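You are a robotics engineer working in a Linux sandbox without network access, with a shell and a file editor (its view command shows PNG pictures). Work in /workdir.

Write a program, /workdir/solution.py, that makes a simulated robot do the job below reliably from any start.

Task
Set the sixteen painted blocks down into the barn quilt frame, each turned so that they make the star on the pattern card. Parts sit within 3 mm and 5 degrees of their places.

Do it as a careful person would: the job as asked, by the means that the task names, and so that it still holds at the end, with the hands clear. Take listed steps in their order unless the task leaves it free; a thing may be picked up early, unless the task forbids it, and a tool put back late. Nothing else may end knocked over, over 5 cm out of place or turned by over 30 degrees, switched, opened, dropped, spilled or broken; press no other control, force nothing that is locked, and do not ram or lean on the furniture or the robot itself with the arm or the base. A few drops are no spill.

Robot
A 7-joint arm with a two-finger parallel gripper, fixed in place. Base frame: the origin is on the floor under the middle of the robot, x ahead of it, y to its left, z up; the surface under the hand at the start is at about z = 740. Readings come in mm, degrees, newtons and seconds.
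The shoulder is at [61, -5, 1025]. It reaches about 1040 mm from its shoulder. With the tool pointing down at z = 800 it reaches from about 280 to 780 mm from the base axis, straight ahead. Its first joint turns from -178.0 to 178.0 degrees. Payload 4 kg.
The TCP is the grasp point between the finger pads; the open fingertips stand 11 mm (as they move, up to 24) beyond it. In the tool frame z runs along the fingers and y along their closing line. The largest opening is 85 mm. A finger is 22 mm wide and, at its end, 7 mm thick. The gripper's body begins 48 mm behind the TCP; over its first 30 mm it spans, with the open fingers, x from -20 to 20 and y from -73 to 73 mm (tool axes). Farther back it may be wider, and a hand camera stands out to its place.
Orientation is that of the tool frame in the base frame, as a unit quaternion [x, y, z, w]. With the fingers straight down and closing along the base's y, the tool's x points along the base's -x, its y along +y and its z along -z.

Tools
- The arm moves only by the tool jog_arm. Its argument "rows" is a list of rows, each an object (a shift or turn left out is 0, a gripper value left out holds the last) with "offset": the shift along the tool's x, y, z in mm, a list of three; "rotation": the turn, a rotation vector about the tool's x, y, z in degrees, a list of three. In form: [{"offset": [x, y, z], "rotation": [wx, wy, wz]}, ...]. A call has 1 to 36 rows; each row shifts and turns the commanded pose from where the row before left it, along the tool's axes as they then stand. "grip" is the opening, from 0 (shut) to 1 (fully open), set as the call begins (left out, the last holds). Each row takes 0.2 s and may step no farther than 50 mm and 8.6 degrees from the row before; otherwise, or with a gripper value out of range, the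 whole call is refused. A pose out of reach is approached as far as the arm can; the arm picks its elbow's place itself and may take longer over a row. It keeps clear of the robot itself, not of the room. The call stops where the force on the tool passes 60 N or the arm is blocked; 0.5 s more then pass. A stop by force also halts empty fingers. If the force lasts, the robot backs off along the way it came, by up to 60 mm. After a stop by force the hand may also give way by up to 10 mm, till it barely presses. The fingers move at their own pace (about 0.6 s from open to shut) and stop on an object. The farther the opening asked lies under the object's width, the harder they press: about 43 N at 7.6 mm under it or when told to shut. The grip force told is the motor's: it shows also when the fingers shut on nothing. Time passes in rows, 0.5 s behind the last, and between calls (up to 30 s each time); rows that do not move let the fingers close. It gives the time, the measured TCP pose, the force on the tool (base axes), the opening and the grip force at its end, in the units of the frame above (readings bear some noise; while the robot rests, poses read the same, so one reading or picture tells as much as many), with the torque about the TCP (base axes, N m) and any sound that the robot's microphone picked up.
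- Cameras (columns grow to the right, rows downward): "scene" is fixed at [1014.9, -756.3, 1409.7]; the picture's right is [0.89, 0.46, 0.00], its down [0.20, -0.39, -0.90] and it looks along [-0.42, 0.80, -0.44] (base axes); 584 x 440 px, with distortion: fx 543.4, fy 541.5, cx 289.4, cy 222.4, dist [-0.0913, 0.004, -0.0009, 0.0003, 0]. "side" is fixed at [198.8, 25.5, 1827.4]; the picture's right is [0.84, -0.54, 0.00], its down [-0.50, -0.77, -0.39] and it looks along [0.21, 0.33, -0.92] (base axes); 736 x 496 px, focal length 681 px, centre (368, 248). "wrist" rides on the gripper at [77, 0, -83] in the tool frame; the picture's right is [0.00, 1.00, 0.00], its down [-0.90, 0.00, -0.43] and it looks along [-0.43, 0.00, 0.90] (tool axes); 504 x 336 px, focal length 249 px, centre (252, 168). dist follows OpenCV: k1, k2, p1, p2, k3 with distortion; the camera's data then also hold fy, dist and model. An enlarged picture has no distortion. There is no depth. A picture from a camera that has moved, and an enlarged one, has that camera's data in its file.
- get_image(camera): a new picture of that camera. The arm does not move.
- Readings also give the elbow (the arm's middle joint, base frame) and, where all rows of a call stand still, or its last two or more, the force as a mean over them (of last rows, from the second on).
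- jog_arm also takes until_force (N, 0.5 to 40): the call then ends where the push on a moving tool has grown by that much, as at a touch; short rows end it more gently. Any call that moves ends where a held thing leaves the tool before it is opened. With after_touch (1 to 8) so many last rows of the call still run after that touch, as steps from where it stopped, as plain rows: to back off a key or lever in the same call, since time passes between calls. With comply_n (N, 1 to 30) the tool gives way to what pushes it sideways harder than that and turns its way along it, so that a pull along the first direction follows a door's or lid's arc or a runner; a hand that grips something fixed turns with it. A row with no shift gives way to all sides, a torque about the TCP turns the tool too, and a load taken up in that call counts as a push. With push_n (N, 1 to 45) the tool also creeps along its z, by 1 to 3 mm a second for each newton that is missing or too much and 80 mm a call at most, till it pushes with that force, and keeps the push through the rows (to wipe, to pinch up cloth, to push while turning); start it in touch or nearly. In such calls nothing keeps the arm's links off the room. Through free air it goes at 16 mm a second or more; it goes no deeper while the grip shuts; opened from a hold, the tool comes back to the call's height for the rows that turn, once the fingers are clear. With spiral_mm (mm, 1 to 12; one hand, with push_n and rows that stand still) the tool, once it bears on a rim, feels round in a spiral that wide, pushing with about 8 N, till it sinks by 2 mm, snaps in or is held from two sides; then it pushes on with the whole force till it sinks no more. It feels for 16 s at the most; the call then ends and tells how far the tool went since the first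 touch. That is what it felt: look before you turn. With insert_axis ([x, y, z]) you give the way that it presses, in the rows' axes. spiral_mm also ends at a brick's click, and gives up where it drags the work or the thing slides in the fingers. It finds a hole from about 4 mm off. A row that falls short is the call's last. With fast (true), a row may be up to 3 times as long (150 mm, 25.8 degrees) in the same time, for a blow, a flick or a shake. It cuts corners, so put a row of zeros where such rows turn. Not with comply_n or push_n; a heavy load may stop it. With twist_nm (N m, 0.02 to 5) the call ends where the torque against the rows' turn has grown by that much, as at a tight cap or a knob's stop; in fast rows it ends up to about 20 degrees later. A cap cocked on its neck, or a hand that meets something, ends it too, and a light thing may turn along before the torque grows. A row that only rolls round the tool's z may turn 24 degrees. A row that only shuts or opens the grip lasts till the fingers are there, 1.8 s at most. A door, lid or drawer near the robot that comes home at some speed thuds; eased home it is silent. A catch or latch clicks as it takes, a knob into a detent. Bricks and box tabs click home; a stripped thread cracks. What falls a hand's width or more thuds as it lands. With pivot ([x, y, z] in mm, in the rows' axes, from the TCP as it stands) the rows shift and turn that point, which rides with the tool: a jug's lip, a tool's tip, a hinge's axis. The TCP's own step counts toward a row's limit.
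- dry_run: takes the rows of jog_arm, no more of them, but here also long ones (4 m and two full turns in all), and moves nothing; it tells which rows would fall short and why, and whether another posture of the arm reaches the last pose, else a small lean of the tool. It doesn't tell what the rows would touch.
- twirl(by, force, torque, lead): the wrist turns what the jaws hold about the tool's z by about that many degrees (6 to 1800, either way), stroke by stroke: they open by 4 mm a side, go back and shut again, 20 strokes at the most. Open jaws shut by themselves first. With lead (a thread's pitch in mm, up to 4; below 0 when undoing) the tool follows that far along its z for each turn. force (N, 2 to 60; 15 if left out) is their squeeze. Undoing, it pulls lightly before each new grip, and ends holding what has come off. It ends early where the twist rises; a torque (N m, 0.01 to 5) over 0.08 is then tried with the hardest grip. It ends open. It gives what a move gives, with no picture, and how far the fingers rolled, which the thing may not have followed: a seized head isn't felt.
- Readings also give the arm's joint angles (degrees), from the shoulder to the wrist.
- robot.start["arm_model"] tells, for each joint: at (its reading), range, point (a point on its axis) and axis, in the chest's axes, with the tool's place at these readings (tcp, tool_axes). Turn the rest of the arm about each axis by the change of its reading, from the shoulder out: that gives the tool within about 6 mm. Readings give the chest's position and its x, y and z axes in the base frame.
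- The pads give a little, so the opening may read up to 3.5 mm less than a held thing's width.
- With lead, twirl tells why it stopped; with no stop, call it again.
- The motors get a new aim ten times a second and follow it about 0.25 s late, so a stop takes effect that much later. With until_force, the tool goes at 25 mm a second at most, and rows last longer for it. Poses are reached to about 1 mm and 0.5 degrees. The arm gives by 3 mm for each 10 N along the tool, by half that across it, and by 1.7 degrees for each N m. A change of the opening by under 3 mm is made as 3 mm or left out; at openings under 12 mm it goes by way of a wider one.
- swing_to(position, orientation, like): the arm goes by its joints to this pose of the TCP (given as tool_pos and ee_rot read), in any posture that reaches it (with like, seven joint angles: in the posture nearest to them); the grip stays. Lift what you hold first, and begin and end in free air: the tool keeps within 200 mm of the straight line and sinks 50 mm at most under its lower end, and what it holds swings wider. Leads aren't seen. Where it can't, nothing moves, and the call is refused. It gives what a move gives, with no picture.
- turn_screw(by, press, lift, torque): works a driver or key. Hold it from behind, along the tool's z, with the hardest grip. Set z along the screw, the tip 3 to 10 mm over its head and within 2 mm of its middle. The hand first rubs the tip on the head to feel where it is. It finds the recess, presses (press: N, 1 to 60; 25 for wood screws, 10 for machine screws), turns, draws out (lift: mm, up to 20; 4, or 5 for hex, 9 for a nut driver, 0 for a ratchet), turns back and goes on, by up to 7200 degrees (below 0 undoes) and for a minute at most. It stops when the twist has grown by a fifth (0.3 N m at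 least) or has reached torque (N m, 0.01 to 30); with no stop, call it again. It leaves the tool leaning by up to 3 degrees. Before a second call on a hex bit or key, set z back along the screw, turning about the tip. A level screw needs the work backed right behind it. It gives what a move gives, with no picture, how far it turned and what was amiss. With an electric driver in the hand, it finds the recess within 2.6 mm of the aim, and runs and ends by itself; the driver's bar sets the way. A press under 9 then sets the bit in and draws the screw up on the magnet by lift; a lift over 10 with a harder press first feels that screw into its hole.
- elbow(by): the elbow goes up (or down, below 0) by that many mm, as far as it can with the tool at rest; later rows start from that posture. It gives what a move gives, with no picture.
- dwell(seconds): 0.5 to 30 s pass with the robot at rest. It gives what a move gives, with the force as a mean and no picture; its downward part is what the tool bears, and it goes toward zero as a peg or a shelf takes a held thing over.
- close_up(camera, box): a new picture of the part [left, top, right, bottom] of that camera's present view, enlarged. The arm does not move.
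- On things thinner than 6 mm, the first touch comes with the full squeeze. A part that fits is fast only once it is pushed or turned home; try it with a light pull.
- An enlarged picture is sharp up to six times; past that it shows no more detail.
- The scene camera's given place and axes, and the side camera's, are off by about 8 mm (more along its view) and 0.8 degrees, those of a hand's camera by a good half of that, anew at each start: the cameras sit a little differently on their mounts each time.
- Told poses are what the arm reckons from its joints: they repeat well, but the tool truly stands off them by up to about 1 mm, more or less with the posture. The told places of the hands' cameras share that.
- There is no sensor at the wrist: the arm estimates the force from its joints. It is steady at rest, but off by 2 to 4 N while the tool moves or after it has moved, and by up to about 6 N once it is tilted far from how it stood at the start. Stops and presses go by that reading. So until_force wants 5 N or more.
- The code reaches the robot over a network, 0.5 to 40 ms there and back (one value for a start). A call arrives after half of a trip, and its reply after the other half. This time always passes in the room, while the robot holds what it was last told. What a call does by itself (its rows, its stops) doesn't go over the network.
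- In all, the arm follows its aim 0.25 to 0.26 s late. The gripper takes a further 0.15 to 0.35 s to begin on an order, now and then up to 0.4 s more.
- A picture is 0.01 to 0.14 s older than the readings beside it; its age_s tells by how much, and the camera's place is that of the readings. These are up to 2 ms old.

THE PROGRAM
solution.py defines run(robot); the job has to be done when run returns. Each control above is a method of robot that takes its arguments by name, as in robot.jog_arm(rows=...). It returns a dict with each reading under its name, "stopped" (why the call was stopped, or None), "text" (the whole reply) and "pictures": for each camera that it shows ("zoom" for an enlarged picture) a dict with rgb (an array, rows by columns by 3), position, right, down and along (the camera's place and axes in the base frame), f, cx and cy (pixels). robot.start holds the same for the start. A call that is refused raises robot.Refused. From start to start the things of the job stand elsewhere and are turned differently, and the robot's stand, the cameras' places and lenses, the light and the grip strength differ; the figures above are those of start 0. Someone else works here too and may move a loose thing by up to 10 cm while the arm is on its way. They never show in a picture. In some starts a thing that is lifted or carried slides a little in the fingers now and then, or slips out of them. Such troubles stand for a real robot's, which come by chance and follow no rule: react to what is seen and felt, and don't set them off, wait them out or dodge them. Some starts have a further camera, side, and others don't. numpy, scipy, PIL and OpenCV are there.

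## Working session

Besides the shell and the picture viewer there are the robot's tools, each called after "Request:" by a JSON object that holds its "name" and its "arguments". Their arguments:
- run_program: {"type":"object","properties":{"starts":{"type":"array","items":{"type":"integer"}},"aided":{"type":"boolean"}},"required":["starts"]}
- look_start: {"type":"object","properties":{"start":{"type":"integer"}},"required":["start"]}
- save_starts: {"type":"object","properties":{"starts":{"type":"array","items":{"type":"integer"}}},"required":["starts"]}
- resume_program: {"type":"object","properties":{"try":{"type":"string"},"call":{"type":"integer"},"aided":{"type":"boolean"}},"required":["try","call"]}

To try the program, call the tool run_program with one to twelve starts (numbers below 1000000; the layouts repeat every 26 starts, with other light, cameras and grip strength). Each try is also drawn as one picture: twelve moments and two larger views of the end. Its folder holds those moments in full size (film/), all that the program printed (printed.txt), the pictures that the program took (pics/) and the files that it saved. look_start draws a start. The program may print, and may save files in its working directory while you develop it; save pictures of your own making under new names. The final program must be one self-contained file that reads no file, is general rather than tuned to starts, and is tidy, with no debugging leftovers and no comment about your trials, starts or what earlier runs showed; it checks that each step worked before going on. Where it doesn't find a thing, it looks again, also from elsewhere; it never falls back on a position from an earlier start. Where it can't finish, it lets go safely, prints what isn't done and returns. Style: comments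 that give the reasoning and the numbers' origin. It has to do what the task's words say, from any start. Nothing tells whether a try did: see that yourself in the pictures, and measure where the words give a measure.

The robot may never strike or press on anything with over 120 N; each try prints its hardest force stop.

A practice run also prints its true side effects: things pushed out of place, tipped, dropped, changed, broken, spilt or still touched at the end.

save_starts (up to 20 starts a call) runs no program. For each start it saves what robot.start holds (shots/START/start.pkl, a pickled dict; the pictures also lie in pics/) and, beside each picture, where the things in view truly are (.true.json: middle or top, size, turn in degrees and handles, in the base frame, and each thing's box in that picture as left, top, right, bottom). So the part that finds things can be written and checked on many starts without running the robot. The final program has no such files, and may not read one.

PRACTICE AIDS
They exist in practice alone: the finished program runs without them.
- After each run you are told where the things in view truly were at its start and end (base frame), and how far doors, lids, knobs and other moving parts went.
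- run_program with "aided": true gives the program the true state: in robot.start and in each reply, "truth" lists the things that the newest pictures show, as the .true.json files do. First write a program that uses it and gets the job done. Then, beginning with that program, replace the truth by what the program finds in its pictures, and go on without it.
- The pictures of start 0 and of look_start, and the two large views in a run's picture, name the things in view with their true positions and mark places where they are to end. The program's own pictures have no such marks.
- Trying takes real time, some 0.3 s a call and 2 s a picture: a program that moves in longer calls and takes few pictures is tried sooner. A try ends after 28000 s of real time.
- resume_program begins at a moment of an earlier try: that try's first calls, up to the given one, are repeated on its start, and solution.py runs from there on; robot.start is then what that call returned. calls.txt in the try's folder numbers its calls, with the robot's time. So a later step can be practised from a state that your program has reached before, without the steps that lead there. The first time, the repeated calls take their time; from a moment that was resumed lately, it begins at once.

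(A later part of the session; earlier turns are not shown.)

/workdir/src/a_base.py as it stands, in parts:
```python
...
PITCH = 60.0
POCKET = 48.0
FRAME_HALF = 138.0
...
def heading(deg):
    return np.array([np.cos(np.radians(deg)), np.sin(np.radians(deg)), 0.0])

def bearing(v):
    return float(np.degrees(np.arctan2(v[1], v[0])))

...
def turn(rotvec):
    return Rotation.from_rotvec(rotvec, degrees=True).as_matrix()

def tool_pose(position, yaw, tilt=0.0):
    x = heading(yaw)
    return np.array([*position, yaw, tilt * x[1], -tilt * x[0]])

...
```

View /workdir/tmp/a.png

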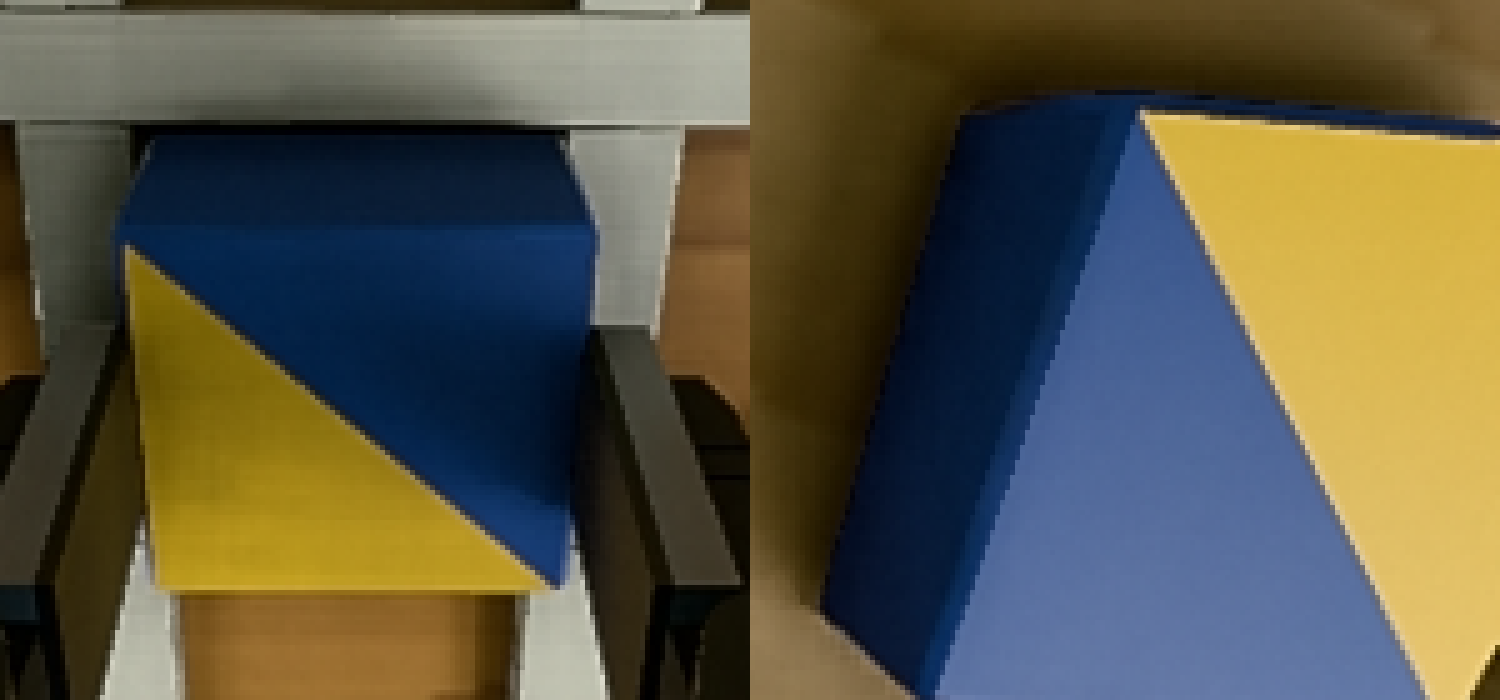

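```bash
cd /workdir && cat > src/b_vision.py <<'E'

FLOOR_H = 14.0
BLOCK_HALF = np.array([23.0, 23.0, 11.0])
CHAMFER = 1.2
PAINTS = ("red", "green", "blue")
UP = np.array([0.0, 0.0, 1.0])

def fingertip(opening):
    return np.sqrt(57.0 ** 2 - (opening / 2 - 5) ** 2) - 32.0

def box_corners(x, y, z):
    return np.array(list(itertools.product(x, y, z)), float)

class Place:
    def __init__(self, R, p):
        self.R, self.p = np.array(R, float), np.array(p, float)

    @staticmethod
    def level(p, yaw):
        return Place(turn([0, 0, yaw]), p)

    def __call__(self, points):
        return np.asarray(points, float) @ self.R.T + self.p

    def local(self, points):
        return (np.asarray(points, float) - self.p) @ self.R

    def __mul__(self, other):
        return Place(self.R @ other.R, self(other.p))

    def inverse(self):
        return Place(self.R.T, -self.R.T @ self.p)

    def nudged(self, delta, axes=np.eye(3)):
        return Place(turn(axes @ delta[3:]) @ self.R, self.p + axes @ delta[:3])

    @property
    def yaw(self):
        return bearing(self.R[:, 0])

    @property
    def tilt(self):
        return float(np.degrees(np.arccos(np.clip(self.R[2, 2], -1, 1))))

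def paint_share(rgb, paint):
    r, g, b = np.moveaxis(rgb, -1, 0)
    if paint == "red":
        lead = (r - g - 1.2 * np.abs(g - b)) / (r + 25) - 0.08
    elif paint == "green":
        lead = 1.5 * (g - np.maximum(r, b)) / (g + 25) - 0.04
    else:
        lead = (b - np.maximum(r, g)) / (b + 25) - 0.04
    return np.clip(lead / 0.14, 0, 1)

def whiteness(rgb):
    return (rgb.min(-1) + 1) / (rgb.max(-1) + 20)

class View:
    def __init__(self, picture, gains=1.0):
        self.rgb = (picture["rgb"] * np.asarray(gains)).astype(np.float32)
        self.camera = Place(np.array([picture[k] for k in ("right", "down", "along")]).T, picture["position"])
        self.focal = np.array([picture["f"], picture.get("fy", picture["f"])])
        self.centre = np.array([picture["cx"], picture["cy"]]) - 0.5
        self.dist = picture.get("dist")
        self.open = np.ones(self.rgb.shape[:2], np.float32)
        self.tool = None

    def attach(self, tool, mount, opening):
        self.tool, self.camera = tool, tool * mount
        self.open[:] = 1
        half, tip = opening / 2, fingertip(opening)
        for s in (1, -1):
            pad = box_corners((-12, 12), (s * (half - 0.5), s * (half + 9)), (tip + 1, tip - 38))
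            back = box_corners((-9, 9), (s * (half + 9), s * (half + 14)), (tip - 8, tip - 38))
            links = np.vstack([box_corners((-21, 21), (s * (half - 3), s * (half + 30)), (tip - 36,)),
                               box_corners((-21, 21), (s * 3, s * 75), (-52,))])
            for part in (np.vstack([pad, back]), links):
                hull = cv2.convexHull(np.round(self.project(tool(part))).astype(np.int32))
                cv2.fillConvexPoly(self.open, hull, 0.0)
        return self

    def project(self, points, camera=None):
        c = (camera or self.camera).local(points)
        xy = c[..., :2] / np.maximum(c[..., 2:], 1e-3)
        if self.dist is not None:
            k1, k2, p1, p2, k3 = self.dist
            x, y = np.moveaxis(xy, -1, 0)
            r2 = np.minimum(x * x + y * y, 1.5)
            k = 1 + k1 * r2 + k2 * r2 ** 2 + k3 * r2 ** 3
            xy = np.stack([x * k + 2 * p1 * x * y + p2 * (r2 + 2 * x * x),
                           y * k + p1 * (r2 + 2 * y * y) + 2 * p2 * x * y], -1)
        return np.clip(xy * self.focal + self.centre, -1e4, 1e4)

    def read(self, uv):
        grid = np.asarray(uv, np.float32).reshape(len(uv), -1, 2)
        rgb = cv2.remap(self.rgb, grid, None, cv2.INTER_LINEAR)
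        seen = cv2.remap(self.open, grid, None, cv2.INTER_LINEAR) > 0.99
        return rgb.reshape(uv.shape[:-1] + (3,)), seen.reshape(uv.shape[:-1])

    def colours(self, points):
        return self.read(self.project(points))

    def hides(self, box, half, points):
        a = box.local(self.camera.p)
        d = box.local(points) - a
        d = np.where(np.abs(d) < 1e-9, 1e-9, d)
        t0, t1 = (-half - a) / d, (half - a) / d
        enter, leave = np.minimum(t0, t1).max(-1), np.maximum(t0, t1).min(-1)
        return (enter < leave) & (enter < 1) & (leave > 0)

def level_grid(centre, radius, z, step):
    g = np.arange(-radius, radius + step / 2, step)
    x, y = np.meshgrid(centre[0] + g, centre[1] + g)
    return np.stack([x, y, np.full_like(x, z)], -1)

def find_edges(view, points, along, inward, member, reach):
    uv = view.project(points)
    tangent = view.project(points + 0.1 * along) - uv
    tangent /= np.linalg.norm(tangent, axis=1, keepdims=True) + 1e-12
    normal = tangent[:, ::-1] * (1, -1)
    normal *= -np.sign(np.sum((view.project(points + 0.1 * inward) - uv) * normal, 1, keepdims=True))
    t = np.arange(-reach - 2, reach + 2.1, 0.5)
    line = uv[:, None] + t[:, None] * normal[:, None]
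    rgb, seen = view.read(line[:, :, None] + np.arange(-1, 2)[:, None] * tangent[:, None, None])
    rgb, seen = rgb.mean(2), seen.all(2)
    slope = np.linalg.norm((rgb[:, 2:] - rgb[:, :-2]) * (0.6, 1.0, 0.4), axis=-1)
    inside = member(rgb)
    drop = np.clip(inside[:, 1:-7] - inside[:, 7:-1], 0, 1) * (seen[:, 1:-7] & seen[:, 7:-1])
    strength = slope[:, 3:-3] * drop
    rows, k = np.arange(len(uv)), strength.argmax(1)
    good = (strength[rows, k] > 5) & (drop[rows, k] > 0.35)
    near = k[:, None] + 3 + np.arange(-3, 4)
    weight = slope[rows[:, None], near]
    weight = np.maximum(weight - 0.5 * weight.max(1, keepdims=True), 0) + 1e-9
    shift = (weight * t[near + 1]).sum(1) / weight.sum(1)
    return good, uv + shift[:, None] * normal, normal

def misfit(view, place, matches, camera=None):
    points, uv, normal = matches
    return np.sum((view.project(place(points), camera) - uv) * normal, 1)

def robust(r, scale=0.5):
    return np.sign(r) * np.sqrt(np.log1p((r / scale) ** 2))

def fit_place(view, start, edges, sigma, reaches, axes=np.eye(3)):
    delta, sigma = np.zeros(6), np.array(sigma, float)
    for reach in reaches:
        place = start.nudged(delta, axes)
        found = []
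        for points, along, inward, member in edges(place):
            if len(points):
                good, uv, normal = find_edges(view, place(points), along @ place.R.T, inward @ place.R.T, member, reach)
                found.append((points[good], uv[good], normal[good]))
        matches = [np.concatenate(part) for part in zip(*found)]
        if not matches or len(matches[0]) < 8:
            return start, None
        scale = max(0.4, reach / 4)
        delta = least_squares(
            lambda d: np.concatenate([0.6 * robust(misfit(view, start.nudged(d, axes), matches), scale), d / sigma]),
            delta, method="lm", max_nfev=120).x
    place = start.nudged(delta, axes)
    close = np.abs(misfit(view, place, matches)) < 1.0
    return place, [m[close] for m in matches]

# ---- frame

CELLS = list(itertools.product(range(4), range(4)))

def cell_centre(cell):
    return np.array([(1.5 - cell[0]) * PITCH, (1.5 - cell[1]) * PITCH, 0.0])

def lattice_edges():
    edges = []
    for side in range(4):
        out, along = heading(90 * side), heading(90 * side + 90)
        edges += [(FRAME_HALF * out + s * along, along, -out) for s in np.linspace(-130, 130, 40)]
        edges += [(cell_centre(cell) + POCKET / 2 * out + s * along, along, out)
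                  for cell in CELLS for s in np.linspace(-19, 19, 6)]
    return [np.array(part) for part in zip(*edges)]

LATTICE = lattice_edges()

def fit_frame(view, start, sigma, reaches, blocks=()):
    def edges(frame):
        points, along, inward = LATTICE
        keep = np.sum((frame.local(view.camera.p) - points) * inward, 1) > 0
        for block in blocks:
            keep &= ~view.hides(block, BLOCK_HALF + 0.3, frame(points + inward))
        return [(points[keep], along[keep], inward[keep], lambda rgb: np.clip((whiteness(rgb) - 0.45) / 0.3, 0, 1)
                 * np.clip((rgb[..., 1] - 40) / 40, 0, 1))]
    return fit_place(view, start, edges, sigma, reaches)

def spot_frame(view, centre, radius, z):
    step = 4.0
    grid = level_grid(centre, radius, z, step)
    rgb, seen = view.colours(grid)
    white = np.where(seen, whiteness(rgb), 0.45).astype(np.float32)
    fine = level_grid((0, 0), 221, 0, step / 2)
    best = (0.0, None)
    for yaw in range(0, 90, 3):
        u, v = np.abs(np.moveaxis(fine @ turn([0, 0, yaw]), -1, 0)[:2])
        edge = np.maximum(u, v)
        pocket = (edge < 2 * PITCH) & (np.maximum(abs(u % PITCH - PITCH / 2), abs(v % PITCH - PITCH / 2)) < POCKET / 2)
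        lattice, window = (cv2.resize(m.astype(np.float32), None, fx=0.5, fy=0.5, interpolation=cv2.INTER_AREA)
                           for m in ((edge < FRAME_HALF) & ~pocket, edge < FRAME_HALF + 17))
        n = window.sum()
        template = (lattice - lattice.sum() / n) * window
        spread = cv2.filter2D(white ** 2, -1, window) - cv2.filter2D(white, -1, window) ** 2 / n
        score = cv2.filter2D(white, -1, template) / np.sqrt((template ** 2).sum() * (np.maximum(spread, 0) + 0.003 * n))
        k = np.unravel_index(score.argmax(), score.shape)
        if score[k] > best[0]:
            best = (float(score[k]), Place.level(grid[k], yaw))
    return best

def calibrate(sightings, mount, frame):
    def unpack(d):
        return mount.nudged(d[:6]), frame.nudged(np.array([*d[6:9], 0, 0, d[9]]))
    def residuals(d):
        m, f = unpack(d)
        pixels = [misfit(view, f, matches, view.tool * m) / np.sqrt(len(matches[0])) * 6 for view, matches in sightings]
        return np.concatenate(pixels + [d[:6] / (6, 6, 6, 0.7, 0.7, 0.7)])
    return unpack(least_squares(residuals, np.zeros(10), method="lm").x)

# ---- blocks

FLAT = BLOCK_HALF[0] - CHAMFER
LIGHT_HALF = np.array([[FLAT, -FLAT, 11.0], [FLAT, FLAT, 11.0], [-FLAT, FLAT, 11.0]])
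BLOCK_CORNERS = np.vstack([box_corners(*[(-h, h) for h in BLOCK_HALF - CHAMFER + CHAMFER * e]) for e in np.eye(3)])
LIGHT_SPOTS = np.array([(x, y, 11.0) for x in np.linspace(-18, 18, 9) for y in np.linspace(-18, 18, 9) if x + y > 4])
DARK_SPOTS = LIGHT_SPOTS * (-1, -1, 1)

def outline_points(corners, spacing=2.5):
    points, along = [], []
    for a, b in zip(corners, np.roll(corners, -1, 0)):
        length = np.linalg.norm(b - a)
        for s in np.arange(4.0, length - 3.5, spacing):
            points.append(a + (b - a) * s / length)
            along.append((b - a) / length)
    return np.array(points), np.array(along)

def fit_block(view, start, paint, sigma, reaches, others=(), axes=np.eye(3), lowest=-np.inf):
    def edges(block):
        rgb, seen = view.colours(block(LIGHT_SPOTS))
        light = np.median(rgb[seen], 0) if seen.any() else np.zeros(3)
        hull = cv2.convexHull(view.project(block(BLOCK_CORNERS)).astype(np.float32), returnPoints=False)[:, 0]
        for corners, member in (
                (LIGHT_HALF, lambda c: np.clip(1.15 - 2.2 * np.linalg.norm(c - light, axis=-1) / (np.linalg.norm(light) + 1), 0, 1)),
                (BLOCK_CORNERS[hull], lambda c: paint_share(c, paint))):
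            points, along = outline_points(corners)
            keep = block(points)[:, 2] > lowest
            for other in others:
                keep &= ~view.hides(other, BLOCK_HALF + 1, block(points))
            yield points[keep], along[keep], corners.mean(0) - points[keep], member
    return fit_place(view, start, edges, sigma, reaches, axes)

def face_score(view, block, paint, others=()):
    samples = []
    for spots in (DARK_SPOTS, LIGHT_SPOTS):
        rgb, seen = view.colours(block(spots))
        for other in others:
            seen &= ~view.hides(other, BLOCK_HALF + 1, block(spots))
        if seen.mean() < 0.7:
            return None
        samples.append(rgb[seen])
    dark, light = samples
    level = np.median(light[:, 1])
    even = np.abs(light[:, 1] - level) < 0.25 * level
    right = (whiteness(light) < 0.62) if paint == "blue" else (whiteness(light) > 0.62)
    if level < 1.15 * np.median(dark[:, 1]):
        return 0.0
    return float(min((paint_share(dark, paint) > 0.2).mean(), (even & right & (paint_share(light, paint) < 0.3)).mean()))

def spot_blocks(view, centre, radius, z):
    step = 2.5
    grid = level_grid(centre, radius, z, step)
    rgb, seen = view.colours(grid)
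    fine = level_grid((0, 0), 33.2, 0, step / 2)
    bright = np.log(rgb[..., 1] + 10) * seen
    yaws = np.arange(0, 360, 10)
    halves = []
    for yaw in yaws:
        u, v = np.moveaxis(fine @ turn([0, 0, yaw]), -1, 0)[:2]
        half = ((np.maximum(abs(u), abs(v)) < FLAT) & (u + v > 0)).astype(np.float32)
        half = cv2.resize(half, None, fx=0.5, fy=0.5, interpolation=cv2.INTER_AREA)
        halves.append(half / half.sum())
    glow = np.array([cv2.filter2D(bright, -1, half) for half in halves])
    spotted = []
    for paint in PAINTS:
        share = paint_share(rgb, paint) * seen
        cover = np.array([cv2.filter2D(share, -1, half) for half in halves])
        dark = np.roll(cover, len(yaws) // 2, 0)
        score = np.where((dark > 0.45) & (cover < 0.3), 0.7 * (dark - cover) + glow, 0)
        best = score.max(0)
        for k in zip(*np.nonzero((best == ndimage.maximum_filter(best, 9)) & (best > 4.5))):
            spotted.append((best[k], paint, Place.level(grid[k] - BLOCK_HALF[2] * UP, yaws[score[:, k[0], k[1]].argmax()])))
    return [s[1:] for s in sorted(spotted, key=lambda s: -s[0])]
E
cat > tmp/lib.py <<'E'
import pickle,json,time,sys
exec(open('src/a_base.py').read()); exec(open('src/b_vision.py').read())
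np.set_printoptions(precision=2,suppress=True,linewidth=200)
from rect import truth
def toolof(r): return Place(Rotation.from_quat(r['ee_rot']).as_matrix(),r['tool_pos'])
M0=Place(np.array([[0,1,0],[-0.9026,0,-0.4305],[-0.4305,0,0.9026]]).T,[77,0,-82.7])
def draw(view,k=2): 
    im=np.clip(view.rgb,0,255).astype(np.uint8).copy(); im[view.open<.5]=im[view.open<.5]//2+(60,0,60)
    return cv2.resize(im,None,fx=k,fy=k,interpolation=cv2.INTER_CUBIC)
def dots(im,uv,col,k=2):
    for u in uv: cv2.circle(im,tuple(np.round(((u+.5)*k-.5)*8).astype(int)),8,col,-1,cv2.LINE_AA,3)
def calib(s,verbose=False,run='006'):
    L,fr=pickle.load(open(f'runs/{run}_start{s}/log.pkl','rb'))
    V={n:View(p).attach(toolof(r),M0,r['gripper_width']) for n,p,r in L}
    sc,F=spot_frame(V['v45'],fr['centre'],300,761)
    S=[]
    for n,v in V.items():
        if n=='z': continue
        f,m=fit_frame(v,F,(15,15,6,1,1,3),(12,6,3,2))
        if verbose: print(n,f.p,round(f.yaw,2),round(f.tilt,2),len(m[0]),misfit(v,f,m).std())
        S.append((v,m))
    M,F=calibrate(S,M0,F)
    if verbose: print(s,'mount',M.p-M0.p,Rotation.from_matrix(M.R@M0.R.T).as_rotvec(degrees=True),'frame',F.p,F.yaw,fr['centre'],fr['yaw'],[round(float(np.sqrt(np.mean(misfit(v,F,m,v.tool*M)**2))),2) for v,m in S])
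    v=V['v45'].attach(V['v45'].tool,M,85); rgb,seen=v.colours(F(LATTICE[0]+6*LATTICE[2])); w=np.median(rgb[seen],0); g=w.mean()/w
    if verbose: print('white',w)
    V={n:View(p,g).attach(toolof(r),M,r['gripper_width']) for n,p,r in L}
    return V,M,F,g
E
cat > tmp/t1.py <<'E'
import sys; sys.path.insert(0,'tmp')
exec(open('tmp/lib.py').read())
ims=[]
for s in (5,13,8,16):
    t=time.time(); V,M,F,g=calib(s,True); print(time.time()-t)
    for n in ('v45','z') if s in (5,8) else ():
        v=V[n]; f,m=fit_frame(v,F,(3,3,1,.2,.2,1),(3,2)); print(n,f.p-F.p,f.yaw-F.yaw,np.mean(misfit(v,f,m)),np.std(misfit(v,f,m)))
        im=draw(v); dots(im,m[1],(0,255,0)); ims.append(im)
cv2.imwrite('tmp/a.png',np.vstack([np.hstack(ims[:2]),np.hstack(ims[2:])])[...,::-1])
E
python3 tmp/t1.py
```

```text
t0 [470.18 148.22 762.04] 7.61 0.35 186 0.19278399625324785
t75 [468.43 152.98 762.28] 7.62 0.55 230 0.20701254597370092
t-75 [466.06 145.69 762.91] 7.62 0.67 193 0.17734798561267984
v-135 [463.09 149.5  759.25] 7.65 0.38 292 0.3044159707565913
v-45 [466.51 146.57 759.22] 7.67 0.3 270 0.2515327905176711
v45 [469.71 150.43 759.19] 7.7 0.38 267 0.23309215209777817
v135 [465.87 152.62 759.1 ] 7.79 0.36 290 0.28399887939839885
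5 mount [-1.3 -2.5 -1.8] [ 0.06 -0.11 -0.03] frame [466.24 149.74 761.14] 7.717973800624649 [467.0, 151.0, 750.0] 8.0 [0.25, 0.28, 0.27, 0.35, 0.3, 0.35, 0.37]
white [194.88 203.06 185.99]
0.3928346633911133
v45 [ 0.17  0.3  -0.04] 0.018848697662232183 -0.14289506734691734 0.2887413969560762
z [ 0.23 -0.51 -0.1 ] 0.12204881390417555 -0.0572034863675375 0.24190846308591296
t0 [408.62 161.91 765.75] 86.7 0.66 127 0.16096509903705078
t75 [419.06 167.59 765.12] 86.71 0.68 170 0.1524790597148279
t-75 [400.75 170.71 766.33] 86.72 0.06 161 0.19329681149008882
v-135 [407.19 176.43 768.74] 86.61 0.55 262 0.23065308946996058
v-45 [406.85 170.72 768.73] 86.62 0.55 262 0.26194909696697966
v45 [412.63 169.94 768.6 ] 86.67 0.55 262 0.24916293298616882
v135 [413.05 175.84 768.63] 86.64 0.57 260 0.2420944785218811
13 mount [ 3.   -4.07  7.68] [-0.42 -0.19  1.07] frame [409.82 173.19 761.34] 85.5766896342299 [410.0, 174.0, 750.0] 86.0 [0.25, 0.24, 0.28, 0.28, 0.32, 0.3, 0.28]
white [181.75 182.53 166.58]
0.3818831443786621
t0 [505.03 387.43 760.49] 46.61 0.18 261 0.2437596082193628
t75 [500.35 399.12 761.29] 46.59 0.83 228 0.18914474297510062
t-75 [494.76 381.02 760.91] 46.67 0.59 227 0.22521380518073456
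v-135 [488.71 389.84 758.04] 46.88 0.67 306 0.3012808322278073
v-45 [496.6  384.13 758.13] 46.94 0.76 309 0.3152189524369811
v45 [502.53 392.15 758.09] 46.91 0.77 289 0.3087617902121777
v135 [494.45 397.91 758.09] 46.96 0.82 285 0.30916260525383193
8 mount [-0.07 -4.49 -2.9 ] [ 0.4  -0.34  0.31] frame [495.53 390.98 761.37] 46.626147722370305 [496.0, 391.0, 750.0] -43.0 [0.33, 0.34, 0.3, 0.35, 0.37, 0.36, 0.37]
white [168.75 162.09 138.67]
0.36777186393737793
v45 [ 0.08 -0.11 -0.06] -0.024143389039956276 -0.16002792266488655 0.3064339281845235
z [ 0.45  0.09 -0.39] -0.02072415378156478 -0.03949030737077993 0.20827151592450893
t0 [422.36 372.75 761.77] 44.89 0.63 283 0.2568945988107949
t75 [424.78 366.11 761.93] 44.77 0.65 261 0.24828330069520438
t-75 [428.87 376.87 761.58] 44.97 0.42 275 0.24998699933586593
v-135 [432.97 374.08 762.28] 44.81 0.45 298 0.2847536081495815
v-45 [424.73 375.47 762.26] 44.78 0.41 300 0.2902889913998336
v45 [423.5  367.65 762.27] 44.76 0.43 312 0.32928692906043117
v135 [431.61 366.19 762.24] 44.8 0.34 310 0.3322248754817659
16 mount [3.45 4.   0.82] [-0.1  -0.07 -0.16] frame [428.2  370.86 761.5 ] 44.940240446774055 [428.0, 371.0, 750.0] -45.0 [0.39, 0.37, 0.36, 0.35, 0.36, 0.39, 0.38]
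white [171.82 170.73 150.05]
0.3810231685638428
```

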